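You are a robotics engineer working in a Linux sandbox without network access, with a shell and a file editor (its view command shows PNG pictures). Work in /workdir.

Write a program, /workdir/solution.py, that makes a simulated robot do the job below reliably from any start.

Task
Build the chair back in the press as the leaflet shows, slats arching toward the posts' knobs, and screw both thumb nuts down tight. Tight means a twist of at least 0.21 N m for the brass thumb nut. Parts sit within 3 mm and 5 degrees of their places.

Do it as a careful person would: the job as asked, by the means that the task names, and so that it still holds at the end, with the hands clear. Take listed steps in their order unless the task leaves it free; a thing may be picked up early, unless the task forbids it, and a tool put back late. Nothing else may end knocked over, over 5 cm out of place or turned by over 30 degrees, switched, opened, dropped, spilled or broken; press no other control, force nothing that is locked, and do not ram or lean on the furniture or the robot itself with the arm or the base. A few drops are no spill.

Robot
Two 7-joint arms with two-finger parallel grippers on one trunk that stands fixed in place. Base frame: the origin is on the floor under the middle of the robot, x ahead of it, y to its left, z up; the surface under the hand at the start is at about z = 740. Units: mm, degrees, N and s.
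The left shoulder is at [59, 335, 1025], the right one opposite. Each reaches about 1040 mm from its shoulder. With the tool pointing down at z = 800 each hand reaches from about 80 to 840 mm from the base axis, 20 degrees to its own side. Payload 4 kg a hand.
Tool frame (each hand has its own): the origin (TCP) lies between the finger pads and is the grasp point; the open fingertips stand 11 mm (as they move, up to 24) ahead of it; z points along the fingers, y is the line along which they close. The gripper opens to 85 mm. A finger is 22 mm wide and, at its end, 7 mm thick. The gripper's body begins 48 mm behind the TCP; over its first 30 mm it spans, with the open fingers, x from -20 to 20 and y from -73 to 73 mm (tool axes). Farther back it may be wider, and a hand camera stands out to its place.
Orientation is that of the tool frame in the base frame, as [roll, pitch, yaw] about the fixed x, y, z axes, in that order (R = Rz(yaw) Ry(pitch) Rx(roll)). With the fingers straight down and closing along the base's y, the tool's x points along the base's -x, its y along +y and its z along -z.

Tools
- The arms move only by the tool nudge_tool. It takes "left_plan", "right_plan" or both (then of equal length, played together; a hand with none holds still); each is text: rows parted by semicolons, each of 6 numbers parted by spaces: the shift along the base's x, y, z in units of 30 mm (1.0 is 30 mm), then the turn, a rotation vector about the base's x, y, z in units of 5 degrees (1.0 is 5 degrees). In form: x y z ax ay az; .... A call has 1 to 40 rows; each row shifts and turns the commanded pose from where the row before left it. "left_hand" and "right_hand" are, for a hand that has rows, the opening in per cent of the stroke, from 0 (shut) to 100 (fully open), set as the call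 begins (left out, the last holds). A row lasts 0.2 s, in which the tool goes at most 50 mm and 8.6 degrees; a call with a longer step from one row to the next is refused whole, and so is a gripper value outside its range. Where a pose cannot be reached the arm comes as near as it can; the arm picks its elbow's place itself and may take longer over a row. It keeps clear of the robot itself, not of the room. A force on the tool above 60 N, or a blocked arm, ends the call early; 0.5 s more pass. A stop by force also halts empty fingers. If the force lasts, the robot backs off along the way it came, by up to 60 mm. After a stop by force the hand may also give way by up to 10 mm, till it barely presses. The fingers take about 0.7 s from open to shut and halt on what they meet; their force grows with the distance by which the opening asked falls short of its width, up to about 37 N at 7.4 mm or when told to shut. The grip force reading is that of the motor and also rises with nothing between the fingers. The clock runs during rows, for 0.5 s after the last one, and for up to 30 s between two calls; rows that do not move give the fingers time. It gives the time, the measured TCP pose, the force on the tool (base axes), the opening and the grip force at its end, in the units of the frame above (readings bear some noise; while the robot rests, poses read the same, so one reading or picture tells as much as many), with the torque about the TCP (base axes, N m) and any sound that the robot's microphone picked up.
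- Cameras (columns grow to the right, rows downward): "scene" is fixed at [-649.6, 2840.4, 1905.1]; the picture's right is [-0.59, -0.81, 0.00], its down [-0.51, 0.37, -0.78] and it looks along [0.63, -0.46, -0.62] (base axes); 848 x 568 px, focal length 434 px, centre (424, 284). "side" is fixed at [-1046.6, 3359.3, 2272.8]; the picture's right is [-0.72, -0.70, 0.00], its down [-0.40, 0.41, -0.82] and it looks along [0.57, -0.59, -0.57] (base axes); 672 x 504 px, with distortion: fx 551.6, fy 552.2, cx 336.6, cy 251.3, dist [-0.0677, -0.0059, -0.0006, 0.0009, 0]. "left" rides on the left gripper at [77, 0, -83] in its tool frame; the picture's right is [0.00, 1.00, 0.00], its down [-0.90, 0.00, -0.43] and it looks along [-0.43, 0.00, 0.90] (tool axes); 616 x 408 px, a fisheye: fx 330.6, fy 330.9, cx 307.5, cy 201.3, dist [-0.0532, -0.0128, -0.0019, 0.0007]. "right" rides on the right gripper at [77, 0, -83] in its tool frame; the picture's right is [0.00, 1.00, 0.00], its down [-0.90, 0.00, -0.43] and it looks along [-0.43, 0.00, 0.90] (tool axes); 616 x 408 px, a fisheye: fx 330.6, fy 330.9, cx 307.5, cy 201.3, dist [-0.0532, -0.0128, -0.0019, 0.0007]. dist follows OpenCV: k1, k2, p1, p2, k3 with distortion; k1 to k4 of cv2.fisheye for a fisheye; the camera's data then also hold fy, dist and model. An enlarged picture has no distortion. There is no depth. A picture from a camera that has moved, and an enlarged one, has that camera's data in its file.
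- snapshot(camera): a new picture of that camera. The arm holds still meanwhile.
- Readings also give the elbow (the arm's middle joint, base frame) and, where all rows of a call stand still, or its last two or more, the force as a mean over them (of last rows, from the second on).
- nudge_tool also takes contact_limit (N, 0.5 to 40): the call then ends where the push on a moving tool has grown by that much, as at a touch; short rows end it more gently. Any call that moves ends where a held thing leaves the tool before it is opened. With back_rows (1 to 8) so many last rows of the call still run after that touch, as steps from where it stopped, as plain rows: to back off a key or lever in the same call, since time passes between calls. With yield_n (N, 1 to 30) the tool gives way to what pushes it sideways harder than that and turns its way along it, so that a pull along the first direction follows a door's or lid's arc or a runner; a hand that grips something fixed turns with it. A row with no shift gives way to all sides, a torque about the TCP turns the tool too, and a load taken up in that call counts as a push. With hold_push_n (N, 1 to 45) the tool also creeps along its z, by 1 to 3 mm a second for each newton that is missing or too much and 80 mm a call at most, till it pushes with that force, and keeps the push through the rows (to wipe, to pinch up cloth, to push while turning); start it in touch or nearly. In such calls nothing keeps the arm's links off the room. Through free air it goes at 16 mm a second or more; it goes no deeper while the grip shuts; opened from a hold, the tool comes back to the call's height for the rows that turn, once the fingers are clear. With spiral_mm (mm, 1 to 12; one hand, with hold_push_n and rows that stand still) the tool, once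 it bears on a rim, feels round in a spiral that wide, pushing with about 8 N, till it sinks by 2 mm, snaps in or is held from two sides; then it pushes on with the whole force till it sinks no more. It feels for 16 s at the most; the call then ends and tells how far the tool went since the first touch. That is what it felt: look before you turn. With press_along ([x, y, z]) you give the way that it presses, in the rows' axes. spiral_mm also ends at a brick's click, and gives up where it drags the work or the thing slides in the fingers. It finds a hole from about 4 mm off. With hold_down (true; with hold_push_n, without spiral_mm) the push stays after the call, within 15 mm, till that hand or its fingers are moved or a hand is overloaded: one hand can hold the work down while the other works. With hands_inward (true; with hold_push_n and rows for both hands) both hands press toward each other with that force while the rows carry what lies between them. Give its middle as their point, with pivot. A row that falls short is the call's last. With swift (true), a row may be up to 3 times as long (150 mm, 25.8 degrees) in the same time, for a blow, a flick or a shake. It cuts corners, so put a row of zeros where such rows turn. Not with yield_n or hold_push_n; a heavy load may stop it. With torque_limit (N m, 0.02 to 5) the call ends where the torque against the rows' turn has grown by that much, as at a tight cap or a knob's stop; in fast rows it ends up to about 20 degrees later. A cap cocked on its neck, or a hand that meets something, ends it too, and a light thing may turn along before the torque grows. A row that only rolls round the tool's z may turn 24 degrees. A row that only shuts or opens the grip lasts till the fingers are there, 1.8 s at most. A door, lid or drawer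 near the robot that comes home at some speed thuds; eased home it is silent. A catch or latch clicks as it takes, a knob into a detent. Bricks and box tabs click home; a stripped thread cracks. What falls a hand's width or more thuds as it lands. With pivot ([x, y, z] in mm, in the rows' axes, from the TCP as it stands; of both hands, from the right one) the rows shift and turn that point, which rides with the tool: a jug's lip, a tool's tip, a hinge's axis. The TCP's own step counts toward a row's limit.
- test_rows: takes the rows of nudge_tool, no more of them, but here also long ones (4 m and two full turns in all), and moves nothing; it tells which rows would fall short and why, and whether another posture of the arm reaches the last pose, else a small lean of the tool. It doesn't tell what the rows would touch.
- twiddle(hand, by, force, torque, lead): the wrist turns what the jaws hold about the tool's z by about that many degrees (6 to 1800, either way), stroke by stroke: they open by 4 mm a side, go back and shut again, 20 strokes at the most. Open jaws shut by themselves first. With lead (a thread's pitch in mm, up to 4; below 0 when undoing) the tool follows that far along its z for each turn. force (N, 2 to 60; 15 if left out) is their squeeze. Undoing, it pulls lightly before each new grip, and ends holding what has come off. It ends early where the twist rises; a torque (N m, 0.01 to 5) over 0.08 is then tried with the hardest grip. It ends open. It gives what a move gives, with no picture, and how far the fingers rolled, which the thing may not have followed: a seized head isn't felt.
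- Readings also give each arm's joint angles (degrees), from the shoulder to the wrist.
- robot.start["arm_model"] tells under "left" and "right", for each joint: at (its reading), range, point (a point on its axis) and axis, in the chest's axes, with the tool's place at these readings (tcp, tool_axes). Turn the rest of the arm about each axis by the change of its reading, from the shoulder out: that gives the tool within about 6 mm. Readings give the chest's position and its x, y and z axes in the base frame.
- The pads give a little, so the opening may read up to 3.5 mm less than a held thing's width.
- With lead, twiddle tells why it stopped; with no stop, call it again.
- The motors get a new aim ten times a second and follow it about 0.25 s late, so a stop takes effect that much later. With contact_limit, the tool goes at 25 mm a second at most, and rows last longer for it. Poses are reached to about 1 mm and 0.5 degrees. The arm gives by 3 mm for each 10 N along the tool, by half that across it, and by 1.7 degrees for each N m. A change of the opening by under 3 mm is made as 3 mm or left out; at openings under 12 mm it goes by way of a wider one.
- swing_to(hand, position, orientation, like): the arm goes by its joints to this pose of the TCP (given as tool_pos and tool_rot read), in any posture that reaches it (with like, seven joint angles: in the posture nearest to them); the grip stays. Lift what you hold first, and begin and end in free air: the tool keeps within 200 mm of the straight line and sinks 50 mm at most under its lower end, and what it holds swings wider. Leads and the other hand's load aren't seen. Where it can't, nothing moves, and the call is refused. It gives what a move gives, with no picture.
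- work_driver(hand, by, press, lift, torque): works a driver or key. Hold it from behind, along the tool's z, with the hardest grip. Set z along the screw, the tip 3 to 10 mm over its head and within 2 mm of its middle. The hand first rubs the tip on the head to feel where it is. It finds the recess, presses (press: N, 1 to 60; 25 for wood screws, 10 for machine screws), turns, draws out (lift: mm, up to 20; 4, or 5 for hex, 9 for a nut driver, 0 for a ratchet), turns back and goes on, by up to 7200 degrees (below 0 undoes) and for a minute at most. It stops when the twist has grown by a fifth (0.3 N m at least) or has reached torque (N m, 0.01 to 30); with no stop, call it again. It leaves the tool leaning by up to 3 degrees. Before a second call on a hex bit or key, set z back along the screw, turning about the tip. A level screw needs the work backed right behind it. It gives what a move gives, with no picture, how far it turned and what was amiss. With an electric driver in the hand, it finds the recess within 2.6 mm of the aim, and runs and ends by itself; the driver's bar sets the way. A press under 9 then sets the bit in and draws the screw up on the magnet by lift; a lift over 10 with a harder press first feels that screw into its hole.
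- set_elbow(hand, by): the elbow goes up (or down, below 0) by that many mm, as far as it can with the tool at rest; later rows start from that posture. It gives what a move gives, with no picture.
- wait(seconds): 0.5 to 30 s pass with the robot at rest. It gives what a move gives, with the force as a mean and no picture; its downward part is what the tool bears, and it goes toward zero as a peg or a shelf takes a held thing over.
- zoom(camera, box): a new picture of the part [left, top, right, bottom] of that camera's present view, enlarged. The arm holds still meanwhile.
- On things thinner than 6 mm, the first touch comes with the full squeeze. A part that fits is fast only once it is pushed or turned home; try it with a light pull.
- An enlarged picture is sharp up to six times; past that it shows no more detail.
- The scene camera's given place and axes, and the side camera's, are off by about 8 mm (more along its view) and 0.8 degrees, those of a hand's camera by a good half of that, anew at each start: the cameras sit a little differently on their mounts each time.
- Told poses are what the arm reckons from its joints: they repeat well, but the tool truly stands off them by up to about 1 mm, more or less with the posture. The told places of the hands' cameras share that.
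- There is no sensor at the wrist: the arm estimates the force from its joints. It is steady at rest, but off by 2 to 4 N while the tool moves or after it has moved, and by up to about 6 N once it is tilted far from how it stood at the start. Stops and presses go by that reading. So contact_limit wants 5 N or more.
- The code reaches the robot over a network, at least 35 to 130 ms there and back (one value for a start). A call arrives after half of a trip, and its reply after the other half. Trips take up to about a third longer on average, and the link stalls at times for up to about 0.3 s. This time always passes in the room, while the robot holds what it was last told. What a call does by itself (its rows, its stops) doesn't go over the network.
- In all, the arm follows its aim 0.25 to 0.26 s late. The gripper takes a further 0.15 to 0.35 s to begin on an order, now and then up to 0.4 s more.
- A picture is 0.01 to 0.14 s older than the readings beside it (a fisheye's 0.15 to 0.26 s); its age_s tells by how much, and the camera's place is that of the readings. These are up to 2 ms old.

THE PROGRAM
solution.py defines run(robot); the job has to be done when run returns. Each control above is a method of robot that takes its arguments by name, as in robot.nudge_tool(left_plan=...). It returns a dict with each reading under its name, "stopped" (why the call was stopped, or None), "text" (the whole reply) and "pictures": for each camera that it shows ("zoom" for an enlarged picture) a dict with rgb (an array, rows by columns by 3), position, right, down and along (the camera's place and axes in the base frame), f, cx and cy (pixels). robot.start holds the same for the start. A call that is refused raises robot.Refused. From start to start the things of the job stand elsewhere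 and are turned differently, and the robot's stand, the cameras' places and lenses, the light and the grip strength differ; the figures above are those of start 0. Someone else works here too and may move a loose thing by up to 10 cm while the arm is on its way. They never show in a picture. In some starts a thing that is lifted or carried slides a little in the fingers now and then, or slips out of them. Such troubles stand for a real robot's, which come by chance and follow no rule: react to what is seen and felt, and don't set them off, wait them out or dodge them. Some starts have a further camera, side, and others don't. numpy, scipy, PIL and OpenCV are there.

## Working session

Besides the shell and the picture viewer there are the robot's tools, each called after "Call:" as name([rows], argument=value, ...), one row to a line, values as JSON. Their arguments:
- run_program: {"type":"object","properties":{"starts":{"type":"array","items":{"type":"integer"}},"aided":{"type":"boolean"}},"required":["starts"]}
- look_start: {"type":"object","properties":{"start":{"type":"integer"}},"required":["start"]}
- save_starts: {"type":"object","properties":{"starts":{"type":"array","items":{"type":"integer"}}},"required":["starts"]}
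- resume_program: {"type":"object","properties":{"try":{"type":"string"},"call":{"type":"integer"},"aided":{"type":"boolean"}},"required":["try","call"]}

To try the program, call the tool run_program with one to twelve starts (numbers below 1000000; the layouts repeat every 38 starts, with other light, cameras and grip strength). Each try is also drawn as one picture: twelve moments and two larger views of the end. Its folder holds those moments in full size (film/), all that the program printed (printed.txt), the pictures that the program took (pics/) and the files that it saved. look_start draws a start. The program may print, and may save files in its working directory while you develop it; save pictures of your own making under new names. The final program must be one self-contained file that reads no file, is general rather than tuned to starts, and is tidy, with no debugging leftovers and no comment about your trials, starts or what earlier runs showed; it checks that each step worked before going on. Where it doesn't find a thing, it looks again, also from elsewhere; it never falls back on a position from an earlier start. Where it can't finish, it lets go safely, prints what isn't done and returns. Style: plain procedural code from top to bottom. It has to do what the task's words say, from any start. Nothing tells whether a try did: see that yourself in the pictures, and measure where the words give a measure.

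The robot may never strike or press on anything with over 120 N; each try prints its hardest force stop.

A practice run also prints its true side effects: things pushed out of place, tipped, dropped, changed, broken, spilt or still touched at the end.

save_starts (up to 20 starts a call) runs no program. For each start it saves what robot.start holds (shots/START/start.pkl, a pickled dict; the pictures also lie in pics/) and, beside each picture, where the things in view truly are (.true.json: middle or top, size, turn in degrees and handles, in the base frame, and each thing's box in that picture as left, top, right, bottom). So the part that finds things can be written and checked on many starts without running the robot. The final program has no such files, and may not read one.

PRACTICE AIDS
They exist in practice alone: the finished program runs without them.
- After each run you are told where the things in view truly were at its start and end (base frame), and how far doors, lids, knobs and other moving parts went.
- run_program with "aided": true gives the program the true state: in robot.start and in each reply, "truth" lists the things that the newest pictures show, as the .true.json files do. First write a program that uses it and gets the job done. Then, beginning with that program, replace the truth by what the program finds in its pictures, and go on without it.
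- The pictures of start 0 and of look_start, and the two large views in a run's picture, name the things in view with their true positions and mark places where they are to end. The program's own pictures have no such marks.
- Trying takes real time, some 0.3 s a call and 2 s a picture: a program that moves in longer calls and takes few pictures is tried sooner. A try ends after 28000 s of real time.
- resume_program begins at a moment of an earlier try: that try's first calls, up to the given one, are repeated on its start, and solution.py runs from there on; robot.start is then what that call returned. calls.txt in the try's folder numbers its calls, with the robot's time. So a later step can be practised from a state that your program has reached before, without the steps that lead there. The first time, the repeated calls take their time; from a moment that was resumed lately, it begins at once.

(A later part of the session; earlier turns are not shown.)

```bash
cd /workdir && cat src/i_carry.py src/k_run.py
```

```text
# ---------------------------------------------------------------- taking a part

BUILT = {}      # name -> step, for the parts that are in their places
HELD = {}       # the plan for the part that is in a hand
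PEEK = 25.0     # how far above the start of its last descent a part is held while it is measured


def still_there(name, hand, point):
    """Measure a loose part's pose anew by what a hand sees of it round a point; tells whether it is still there."""
    for each in [RIDERS[name][0], name] if name in RIDERS else [name]:
        thing, others = loaded(each), things_but(each, *riders_of(each))
        if each not in RIDERS:
            points = in_sight(hand, thing, THINGS[each], others)
            shots = enlarge(hand, points[np.linalg.norm(points - point, axis=1) < 290])
        spread = 1.5 if each in RIDERS else 6
        ways = on_table(spread, min(15, 50 * spread / span_of(each)))
        pose, sure, evidence = fit(thing, THINGS[each], shots, ways, others)
        if each == "rack" and sure < SURE - 0.07 and FALLEN:
            pose, sure, evidence = fit_shaken(THINGS[each], shots, ways, others)
        if sure < SURE - 0.07 and evidence < 25:
            forget(each)
            RIDERS.pop(each, None)
            return False
        note(each, pose)
    return True


def end_of(name):
    """The way from a part's middle to one of its ends."""
    extent = np.ptp(part_of(name)["points"], axis=0)
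    return THINGS[name][:3, np.argmax(extent)] * extent.max() / 2


def free_steps(name):
    """The shifts of a part over the table that nothing bars, those toward the open first.

    It may slide along what it touches. A part that leans on something is only drawn off that, where it can be."""
    def spare_at(points, walls):
        return np.array([room_for(points + share * steps[:, None], np.zeros(len(points)), walls)
                         for share in np.linspace(0, 1, 14)])

    pose, points = THINGS[name], apply(THINGS[name], part_of(name)["points"][::3])
    rim, along = points[points[:, 2] > TABLE + 2.5], unit(end_of(name) * (1, 1, 0) + (0.01, 0, 0))
    lengths, walls = np.repeat([15, 28, 50, 90, 140, 200, 260, 320], 26), bounds_for(name)
    steps = np.vstack([ring(1, 0), along, -along] * 8) * lengths[:, None]
    touched = np.array([room_for(rim[None], np.zeros(len(rim)), [wall])[0] < 3 for wall in walls])
    rubbed = spare_at(rim, list(itertools.compress(walls, touched)))
    spare = spare_at(np.vstack([rim, rim * (1, 1, 0) + (0, 0, TABLE + 3)]), list(itertools.compress(walls, ~touched)))
    free = rubbed.min(axis=0) > rubbed[0, 0] - 0.3 - lengths / 100
    free &= spare.min(axis=0) > min(1, spare[0, 0] - 0.3)
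    room_left = np.minimum(rubbed[-1], spare[-1]).clip(max=45)
    leans = points[:, 2].max() > TABLE + np.ptp(part_of(name)["points"], axis=0).min() + 8
    if leans and (room_left[free & (lengths < 60)] > 3).any():
        free &= lengths < 60
    remote = np.linalg.norm(pose[:2, 3] + steps[:, :2] - apply(THINGS["press"], (-190, 0, 0))[:2], axis=1)
    return steps[free][np.argsort((remote / 4 + lengths / 6 - room_left)[free])]


def drag_steps(name, goal, drop):
    """The shifts worth trying for a part: first those after which it can be gripped."""
    steps = free_steps(name)
    lengths = np.linalg.norm(steps, axis=1).round()
    handy = []
    for k in [k for length in set(lengths) for k in np.flatnonzero(lengths == length)[:3]]:
        moved = shift(*steps[k]) @ THINGS[name]
        if lifted := plan_move(name, moved, moved, LIFT):
            handy.append((lifted["cost"] / 2 + lengths[k] / 50 - 3 * bool(plan_move(name, moved, goal, drop)), k))
    return [*(steps[k] for _, k in sorted(handy)[:4]), *steps[:6]]


def plan_drag(name, goal, drop):
    """The hand, the tool's path and the shift for drawing a part away with the fingertips on its top."""
    pose, blocks, end, touches, costs = THINGS[name], blocks_but(name), end_of(name), [], []
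    points = apply(pose, part_of(name)["points"])
    for share in (0, 0.6, -0.6) if size(end) > 60 else (0,):
        middle = pose[:3, 3] + share * end
        top = np.r_[middle[:2], points[np.abs((points - middle) @ unit(end)) < 26, 2].max()]
        for heading, pitch in itertools.product(range(-180, 180, 15), range(0, 51, 10)):
            touches.append(aim(top, heading, pitch) @ shift(x=10 * (pitch > 0), z=-fingertip(0)))
            costs.append(pitch / 10 + 5 * abs(share))
    touches = np.array(touches)
    for step in drag_steps(name, goal, drop):
        ways = [touches @ shift(z=-BACK_OFF)] + [shift(*8 * UP + share * step) @ touches for share in (0, 0.3, 0.6, 1)]
        spare, options = np.min([hand_room(way, 0, blocks[1:]) for way in ways], axis=0), []
        for hand in HANDS:
            reach = np.array([stretch(hand, way) for way in ways])
            cost = costs - np.minimum(spare, 10) + facing(hand, touches) + max(0, -SIDE[hand] * pose[1, 3]) / 100
            fits = (spare > 0) & (reach.min(axis=0) > 270) & (reach.max(axis=0) < 725)
            options += [(cost[k], hand, k) for k in np.flatnonzero(fits)]
        for _, hand, k in sorted(options)[:15]:
            path = [ways[0][k], ways[1][k], ways[-1][k]]
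            if np.isfinite(best_track(hand, path, 0, blocks)[0]):
                return hand, path, step
    forget(name)
    raise Trouble(f"found no way to take a {kind_of(name)}")


def drag(name, goal, drop):
    """Draw a part that cannot be gripped where it lies into the open, with the fingertips pressed on its top."""
    MISSED.pop(name, None)
    hand, path, step = plan_drag(name, goal, drop)
    go(hand, path, 0, name)
    grip(hand, 0)
    move(hand, path[1:2], 80)
    move(hand, [shift(z=-12) @ AIM[hand]], 10, contact_limit=5)
    move(hand, [], rest=3, hold_push_n=8, press_along=[0, 0, -1])
    move(hand, [shift(*step) @ AIM[hand]], 20, hold_push_n=8, press_along=[0, 0, -1])
    AIM[hand] = tool(hand)
    move(hand, [shift(z=15) @ AIM[hand], shift(z=15) @ AIM[hand] @ shift(z=-BACK_OFF)], 100)
    THINGS[name] = shift(*step) @ THINGS[name]
    forget(name)


def close_on(name, hand, path, width, wide):
    """Bring the open fingers round a part along a path and shut them; gives how the part lay off its known place."""
    before, other, eyes = THINGS[name], OTHER[hand], [(hand, path[1][:3, 3])]
    track, end = go(hand, path, wide, name), far_end(name, before, other)
    if span_of(name) > 100 and watch(other, end, CHANCE.normal((0, 0.5, 1), (0.2, 0.1, 0)), track[::2]):
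        eyes.insert(0, (other, end + 100 * unit(end - before[:3, 3])))
    grip(hand, wide)
    if not all(still_there(name, *eye) for eye in eyes):
        raise Trouble(f"the {kind_of(name)} is not where it was")
    thin = apply(before, part_of(name)["points"])[:, 2].max() < TABLE + 8
    pick = shift(z=-1.5 * thin) @ THINGS[name] @ inv(before) @ path[1]
    move_exactly(hand, pick @ shift(z=-45), 50)
    blocked = move(hand, [AIM[hand] @ shift(z=45)], 25, contact_limit=10) and size(gap(tool(hand), pick)[:3]) > 2.5
    if not blocked:
        grip(hand, 0)
    if blocked or not -4 < opening(hand) - width < 2.5:
        grip(hand, wide)
        move(hand, [AIM[hand] @ shift(z=-BACK_OFF)], 100)
        forget_round(before, 200)
        MISSED.setdefault(name, []).append(pick)
        raise Trouble(f"could not get hold of the {kind_of(name)}")
    MISSED.pop(name, None)
    return THINGS[name] @ inv(before)


def roll_over(name, hand, path, after):
    """Tip a long part over an edge, so that it comes to rest on its next face."""
    width = ROLLS[kind_of(name)].width
    offset = close_on(name, hand, path, width, width + 7)
    move(hand, [offset @ pose for pose in path[2:-1]], 15, rest=2)
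    grip(hand, width + 7)
    move(hand, [offset @ path[-1]], 60)
    THINGS[name] = offset @ after
    FALLEN.add(kind_of(name))


def take(plan):
    """Pick up a part as planned."""
    name, hand, balls = plan["name"], plan["hand"], part_of(plan["name"])["balls"]
    close_on(name, hand, pick_path(plan["pick"]), plan["width"], plan["pick width"])
    LOAD[hand] = np.c_[apply(plan["held"], balls[:, :3]), balls[:, 3]]
    HELD.update(plan, origin=THINGS[name], seat=RIDERS.pop(name, None))
    TURNING.pop(name, None)
    forget(name)
    move(hand, [shift(z=LIFT) @ AIM[hand]], 80)
    keep_hold()


def holding():
    return opening(HELD["hand"]) > HELD["width"] - 4.5


def keep_hold():
    if not holding():
        raise Trouble(f"the {kind_of(HELD['name'])} slipped out of the fingers")


# ---------------------------------------------------------------- putting a part in its place


def landmarks(step, point):
    """The edges of what has been built, round a point, by which a step's part is lined up."""
    return joined([(part_of(name), shift(*-point) @ THINGS[name])
                   for name in ["press", *BUILT] if kind_of(name) in step.marks], step.radius)


def peeks(step, hover, point):
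    """Tool poses above the hover pose, those first from which the part in the hand hides least of its place."""
    hand, name = HELD["hand"], HELD["name"]
    poses = np.array([shift(*offset) @ hover for offset in [PEEK * UP, *ring(32, PEEK, sides=8)]])
    marks, blocks = landmarks(step, point), blocks_but()
    seen = [len(in_sight(hand, marks, shift(*point), things_but() + [(part_of(name), pose @ HELD["held"])], pose))
            for pose in poses] * np.r_[1.2, np.ones(8)]
    spare = np.minimum(room_for(carried(poses, LOAD[hand]), LOAD[hand][:, 3], blocks),
                       hand_room(poses, opening(hand), blocks))
    return [poses[k] for k in np.argsort(-seen) if spare[k] > min(10, spare[0] - 1)]


def bearings(step, hand, point):
    """How far the things round a point stand off their places as a hand's camera sees them, and its pictures."""
    held = part_of(HELD["name"]), tool(HELD["hand"]) @ HELD["held"]
    marks, others = landmarks(step, point), things_but() + [held]
    own = in_sight(hand, *held, things_but())
    own = own[np.linalg.norm(own - point, axis=1) < 190]
    shots = enlarge(hand, np.vstack([in_sight(hand, marks, shift(*point), others), own]))
    ways = WAYS[[0, 1, 2, 5]] * np.array([[4], [4], [1], [0.5]])
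    found, sure, evidence = fit(marks, shift(*point), shots, ways, others, scanned=2)
    if step.kind == "saddle" and hand == HELD["hand"]:      # from above, nothing marks a place along the post
        found[1, 3] = point[1]
    return found @ shift(*-point) if sure > SURE - 0.07 and evidence > 5 else np.eye(4), shots


def measure_hold(shots):
    """Fit the held part to the pictures, and note how it sits in the hand; tells whether that could be made out."""
    hand, name = HELD["hand"], HELD["name"]
    pose, (x, y, z) = tool(hand) @ HELD["held"], tool(hand)[:3, :3].T

    def ways(slide):
        spins = min(3 * slide, 100 * slide / span_of(name)) * y, 0.6 * x, 0.6 * z
        turns = [np.r_[np.cross(np.radians(spin), pose[:3, 3] - tool(hand)[:3, 3]), spin] for spin in spins]
        return [np.r_[slide * x, 0, 0, 0], np.r_[slide * z, 0, 0, 0], *turns, np.r_[0.5 * y, 0, 0, 0]]

    found, sure, _ = fit_near_or_far(part_of(name), pose, shots, ways, things_but())
    if sure > SURE - 0.12:
        HELD["held"] = inv(tool(hand)) @ found
    return sure > SURE - 0.12


def pictures_of(name, pose, eyes):
    """Pictures of a part; `eyes` gives for each hand the point to look round and the correction of its camera."""
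    shots = []
    for hand, (point, correction) in eyes.items():
        points = in_sight(hand, part_of(name), inv(correction) @ pose, things_but(name))
        shots += [dict(shot, told=correction @ shot["told"])
                  for shot in enlarge(hand, points[np.linalg.norm(points - point, axis=1) < 190], 14)]
    return shots


def sits(name, pose, goal, sideways):
    """Whether a part is down at its goal, the right way round, and no more than so far to the side."""
    step = gap(goal, alike_nearest(name, pose, goal))
    across = np.ptp(apply(goal, part_of(name)["points"])[:, :2], axis=0)
    rise = step[2] + np.radians(np.abs(step[4:2:-1]) @ across / 2)
    return -7 < rise < 5 and size(step[:2]) < sideways and size(step[3:5]) < 8 and abs(step[5]) < 20


def circling(start, end, radii, rows):
    """Poses from one to another that go round in small level ellipses on the way."""
    return [nudged(start, gap(start, end) * k / rows) if k in (0, rows) else
            shift(*radii * ring(min(1, k / 4, (rows - k) / 4), 0, sides=6)[k % 6, :2])
            @ nudged(start, gap(start, end) * k / rows) for k in range(rows + 1)]


def sink(hand, descent, wobble, force):
    """Lower the tool; past the mouth of a hole it goes in small circles, or a tenon would stick on the chamfer."""
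    top = AIM[hand]
    circles = circling(shift(z=-4) @ top, shift(z=-11) @ top, wobble, 35) if wobble else []
    move(hand, [*circles, shift(z=-descent - 2) @ top], 25, rest=1, contact_limit=force)


def line_up(step, goal, attempt):
    """Bring the held part over its goal and measure both; gives where the goal is seen, and the cameras that watch."""
    hand, other, name = HELD["hand"], OTHER[HELD["hand"]], HELD["name"]
    point = np.r_[goal[:2, 3], apply(goal, part_of(name)["points"])[:, 2].min()]
    way, width, blocks = place_path(goal @ inv(HELD["held"]), step.descent), HELD["place width"], blocks_but()
    spots = [pose for pose in peeks(step, way[0], point)
             if np.isfinite(best_track(hand, [pose] + way, width, blocks)[0])]
    peek = spots[attempt % len(spots)] if spots else way[0]
    if attempt and can_follow(hand, [peek] + way, width, blocks):
        move(hand, [peek], 80, rest=1)
        track = joints(hand)[None]
    else:
        track = go(hand, [peek] + way, width, name)
    keep_hold()
    if step.after_audit and (attempt or NOW.pop("heard", None)):
        audit(other)
    end = far_end(name, goal, other)
    own = unit((camera_of(planned_shot(hand))[:3, 3] - end) * (1, SIDE[other], 0))
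    sides = sorted(ring(1, 0.75)[8:14], key=lambda side: abs(own @ side) + abs(side.sum() - 0.75) / 3)
    watched = (span_of(name) > 25 or attempt) and any(watch(other, end, side, track[::2])
                                                      for side in np.roll(sides, -attempt, 0)[::2])
    offset, shots = bearings(step, hand, point)
    eyes = {hand: (point, np.eye(4))}
    if watched:
        theirs, more = bearings(step, other, end)
        eyes[other] = end, offset @ inv(theirs)
        shots += [dict(shot, told=eyes[other][1] @ shot["told"]) for shot in more]
    return measure_hold(shots), offset, eyes


def slide_on(goal, eyes):
    """Work the bar onto both rods and down them; tells whether it got there, or else brings it up again.

    While one end is caught on a rod's tip the bar tips in the fingers; it is then levelled and tried anew. A bar
    that is held leaning goes only a little way on, and slides down by itself when it is let go."""
    hand, ways = HELD["hand"], WAYS[[2, 3, 0, 1, 5]] * np.array([[3], [4], [2], [1.5], [0.5]])
    level = shift(z=-3) @ AIM[hand] @ HELD["held"]
    for reach in (2.5, 3.5, 4.5):
        for depth, radii, rows, force in ((15, (reach, 1.3), 56, 30), (37, 0.8, 36, 22)):
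            move(hand, circling(AIM[hand], shift(z=-depth) @ AIM[hand], radii, rows), 25, rest=2, contact_limit=force)
            pose = tool(hand) @ HELD["held"]
            found = fit(PARTS["bar"], pose, pictures_of("bar", pose, eyes), ways, things_but(), scanned=2)[0]
            HELD["held"] = inv(tool(hand)) @ nudged(pose, gap(pose, found) * (0, 0, 1, 1, 0, 0))
            rise = apply(found, [(x, 0, 0) for x in RODS])[:, 2].max() - goal[2, 3]
            if not holding() or rise < (39 if abs(goal[2, 2]) < 0.997 else 14):
                return True
            if rise > 39:
                break
        move(hand, circling(AIM[hand], level @ inv(HELD["held"]), 0.8, 36), 25, rest=1)
    return False


def goes_in(step, goal, eyes, attempt):
    """Lower the held part from above its goal; tells whether it came down there."""
    hand, name = HELD["hand"], HELD["name"]
    if step.kind == "bar":
        return slide_on(goal, eyes)
    sink(hand, step.descent, step.wobble, 9 + 2 * attempt)
    if not holding():
        return True
    measure_hold(pictures_of(name, tool(hand) @ HELD["held"], eyes))
    return sits(name, tool(hand) @ HELD["held"], goal, 6)


def put(step):
    """Lower the held part into its place, lined up by what the cameras see, and let go of it there."""
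    hand, name, goal = HELD["hand"], HELD["name"], HELD["goal"]
    for attempt in range(5):
        measured, offset, eyes = line_up(step, goal, attempt)
        if measured or attempt > 1:
            hover = shift(z=step.descent) @ offset @ goal @ inv(HELD["held"])
            move_exactly(hand, hover, span_of(name))
            if goes_in(step, offset @ goal, eyes, attempt):
                break
            move(hand, [shift(z=hover[2, 3] + PEEK - AIM[hand][2, 3]) @ AIM[hand]], 50, rest=1)
    else:
        raise Trouble(f"the {kind_of(name)} would not go into its place")
    let_go(HELD["place width"])
    LAST_SEEN[name] = goal = alike_nearest(name, THINGS["press"] @ step.place, goal)
    pose = look_for(name, offset @ goal, pictures_of(name, offset @ goal, eyes))
    if pose is not None and sits(name, pose, offset @ goal, 4):
        THINGS[name], BUILT[name] = goal, step
    else:
        FALLEN.add(step.kind)


def let_go(width):
    hand = HELD["hand"]
    grip(hand, width)
    LOAD[hand] = NOTHING
    HELD.clear()
    move(hand, [AIM[hand] @ shift(z=-BACK_OFF)], 100, rest=1)


def on_press(name, pose):
    """Whether a part at this pose is in the way of what is built on the press."""
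    x, y, z = apply(inv(THINGS["press"]) @ pose, part_of(name)["points"]).T
    return ((np.abs(x) < 32) & (np.abs(y) < 270) & (z > 45)).any()


def way_down(goal):
    """The tool's path for laying the held part down at a pose; its last few millimetres are left to the touch."""
    return place_path(shift(z=8) @ goal @ inv(HELD["held"]), LIFT - 8)


def set_down(goal, width):
    """Lay the held part down at a pose on the table, or stand it where it stood."""
    hand, name = HELD["hand"], HELD["name"]
    go(hand, way_down(goal), width, name)
    keep_hold()
    move_exactly(hand, shift(z=20) @ goal @ inv(HELD["held"]), span_of(name))
    sink(hand, 22, 1.5 * (goal[2, 3] > TABLE + 50), 6)
    THINGS[name] = goal
    let_go(width)


def put_back():
    """Put the held part back where it was, or else anywhere on the table."""
    hand, name, width, origin, seat = (HELD[key] for key in ("hand", "name", "pick width", "origin", "seat"))
    keep_hold()
    if can_follow(hand, [shift(z=LIFT) @ AIM[hand]], width, blocks_but()):
        move(hand, [shift(z=LIFT) @ AIM[hand]], 80)
    goals = [origin] * (not on_press(name, origin)) + [goal for way in ways_of(name) for goal in stopovers(name, way)]
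    for goal in goals:
        if best_track(hand, way_down(goal), width, blocks_but())[1] is not None:
            set_down(goal, width)
            if seat and goal is origin:
                RIDERS[name] = seat
            return
    raise Trouble(f"found no place to lay a {kind_of(name)} down")


def free_hand():
    """After a mishap, put the held part down, or note where it fell."""
    hand, name = HELD["hand"], HELD["name"]
    try:
        put_back()
    except Trouble:
        if holding():
            move(hand, [shift(z=TABLE - AIM[hand][2, 3]) @ AIM[hand]], 25, contact_limit=6)
        pose = tool(hand) @ HELD["held"]
        if size(gap(pose, HELD["origin"])[:3]) > LIFT + 5:
            LAST_SEEN[name] = pose
        FALLEN.add(kind_of(name))
        let_go(HELD["pick width"])


def audit(hand):
    """Look over the chair's parts that have been placed; one that is not seen in its place counts as astray."""
    names = [name for name in BUILT if kind_of(name) in ("post", "rung", "slat", "saddle")]
    points = apply(THINGS["press"], box(-15, 15, -200, 180, 30, 200))
    for toward in ((-1, 0.25 * SIDE[hand], 0.7), (-1, -0.3 * SIDE[hand], 1.2)):
        if names and look_at(hand, points, toward, 400):
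            poses = [look_for(name, THINGS[name], close_up(hand, name, THINGS[name])) for name in names]
            names = [name for name, pose in zip(names, poses) if pose is None or not sits(name, pose, THINGS[name], 6)]
    for name in names:
        FALLEN.add(BUILT.pop(name).kind)
        forget(name)
    if names:
        raise Trouble(f"a {kind_of(names[0])} is not in its place")


def part_at(step):
    return next((name for name, each in BUILT.items() if each is step), None)


def loose(kind=None):
    return [name for name in NAMES if name not in BUILT and kind in (None, kind_of(name))]


def take_stock(step):
    """Count as built what sits in a place as high as the step's; if that stays empty, all above has to come off."""
    for each in STEPS:
        place, rise = THINGS["press"] @ each.place, (each.place - step.place)[2, 3]
        for name in loose(each.kind):
            if abs(rise) < 1 and not part_at(each) and sits(name, THINGS[name], place, 5):
                THINGS[name], BUILT[name] = alike_nearest(name, place, THINGS[name]), each
    if not part_at(step):
        higher = [name for name, each in BUILT.items() if (each.place - step.place)[2, 3] > 1]
        if any(TURNING[name]["sunk"] > 0.5 for name in higher if name in TURNING):
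            raise Trouble(f"a {step.kind} is out of its place under the nuts")
        for name in higher:
            del BUILT[name]


def goal_of(step, name):
    """The pose to which a part is brought; the bar leans if the arms are too short to hold it level over the rods."""
    goal = shift(z=step.fall) @ THINGS["press"] @ step.place
    for lean in (0, 6, 9, 12, 14) if step.kind == "bar" else ():
        leaning = nudged(goal, np.array([-lean / 10, 0, 0, 0, -lean, 0]))
        if choose_grasp(name, leaning, leaning, step.descent + PEEK, part_of(name)["grasps"]):
            return leaning
    return goal


def install(step):
    """Put a part in a step's place, or else move one that is in the way, or that cannot be taken there as it lies."""
    astray = sorted((name for name in loose() if on_press(name, THINGS[name])), key=lambda name: THINGS[name][2, 3])
    names = astray[-1:] or loose(step.kind)
    own = next(each for each in [step] + STEPS if each.kind == kind_of(names[0]) and not part_at(each))
    goal, drop = goal_of(own, names[0]), own.descent + PEEK
    lying = [name for name in names if THINGS[name][2, 3] < TABLE + 40 and name not in RIDERS]
    for name in lying:
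        if len(MISSED.get(name, ())) > 1:
            return drag(name, goal, drop)
    if own is step:
        plans = [choose_grasp(name, THINGS[name], goal, drop, part_of(name)["grasps"]) for name in names]
        plans = [plan for plan in plans if plan] or [plan_move(name, THINGS[name], goal, drop) for name in names]
        if any(plans):
            take(min(filter(None, plans), key=lambda plan: plan["cost"]))
            return put(step)
    name = min(names, key=lambda name: round(upset(name, THINGS[name], goal) / 45) + CHANCE.random())
    if roll := plan_roll(name, THINGS[name], goal, drop):
        roll_over(name, *roll)
    elif plan := plan_stopover(name, goal, drop):
        take(plan)
        set_down(plan["goal"], plan["place width"])
    elif name in lying:
        drag(name, goal, drop)
    else:
        raise Trouble(f"found no way to take a {own.kind} to its place")
# ---------------------------------------------------------------- the job

# A step: its title in the leaflet, the kind of part and its place on the press; the last descent into that place and
# the radius of the circles on the way in; the kinds of things that the part is lined up by, and within what radius;
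# how far it falls when let go; whether what has been built is looked over first.
Step = namedtuple("Step", "title kind place descent wobble marks radius fall after_audit", defaults=(0, False))
LOWER, CHAIR = shift(0, -7, 42) @ turn(z=-90), ("press", "post", "rung", "slat")
STEPS = [
    Step("the lower post", "post", LOWER, 33, 0, CHAIR, 150),
    *(Step("the rungs", "rung", LOWER @ shift(x, 0, 69), 20, 1.5, ("post",), 45) for x in RUNG_HOLES[::-1]),
    *(Step("the slats", "slat", LOWER @ shift(x, 0, 69), 20, 1.5, ("post",), 45) for x in SLAT_SLOTS[::-1]),
    Step("the upper post", "post", LOWER @ shift(z=138) @ turn(x=180), 21, 0, CHAIR, 150, after_audit=True),
    *(Step("the saddles", "saddle", shift(0, y, 194) @ turn(z=90), 18, 0, CHAIR[1:], 70) for y in CRADLES[::-1]),
    Step("the bar", "bar", shift(z=216) @ turn(z=90), 48, 0.8, ("press",), 260, after_audit=True),
    *(Step("the washers", "washer", shift(0, y, 227.5), 18, 0.7, ("press",), 18, fall=10.5) for y in RODS[::-1]),
    *(Step("the thumb nuts", "nut", shift(0, y, NUT_START), 18, 0.7, ("press",), 18) for y in RODS[::-1])]


def build():
    """Go through the leaflet's steps in their order; what is done already is passed over."""
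    if "leaflet" not in THINGS:
        find_press()
    for step in STEPS:
        for _ in range(9):
            if not part_at(step):
                search()
                if step.after_audit:
                    audit("left")
                take_stock(step)
            if not part_at(step):
                install(step)
        if not part_at(step):
            raise Trouble(f"the {step.kind} did not stay in its place")
        if step.kind == "nut":
            screw(part_at(step), tighten=False)
    for step in (STEPS[-1], STEPS[-2], STEPS[-1]):
        screw(part_at(step), tighten=True)
    audit("left")


def trouble_with(action, *arguments):
    """Carry out an action; gives what went wrong with it, or None."""
    try:
        action(*arguments)
    except Exception as trouble:
        return str(trouble) or repr(trouble)
    return None


def run(robot):
    NOW.update(robot.start, robot=robot)
    mishaps = []
    while trouble := trouble_with(build):
        print(f"Setback with {len(BUILT)} of {len(STEPS)} parts in place: {trouble}.")
        mishaps.append((len(BUILT), trouble))
        if HELD:
            trouble_with(free_hand)
        if len(mishaps) == 20 or mishaps.count(mishaps[-1]) == 4:
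            left = dict.fromkeys(step.title for step in STEPS if not part_at(step))
            print(f"Not done: {', '.join([*left, 'tightening the nuts'])} ({trouble}).")
            break
    else:
        print("The chair back is in the press and both thumb nuts are tight.")
    if "press" in THINGS:
        for hand in HANDS:
            trouble_with(park, hand)
```

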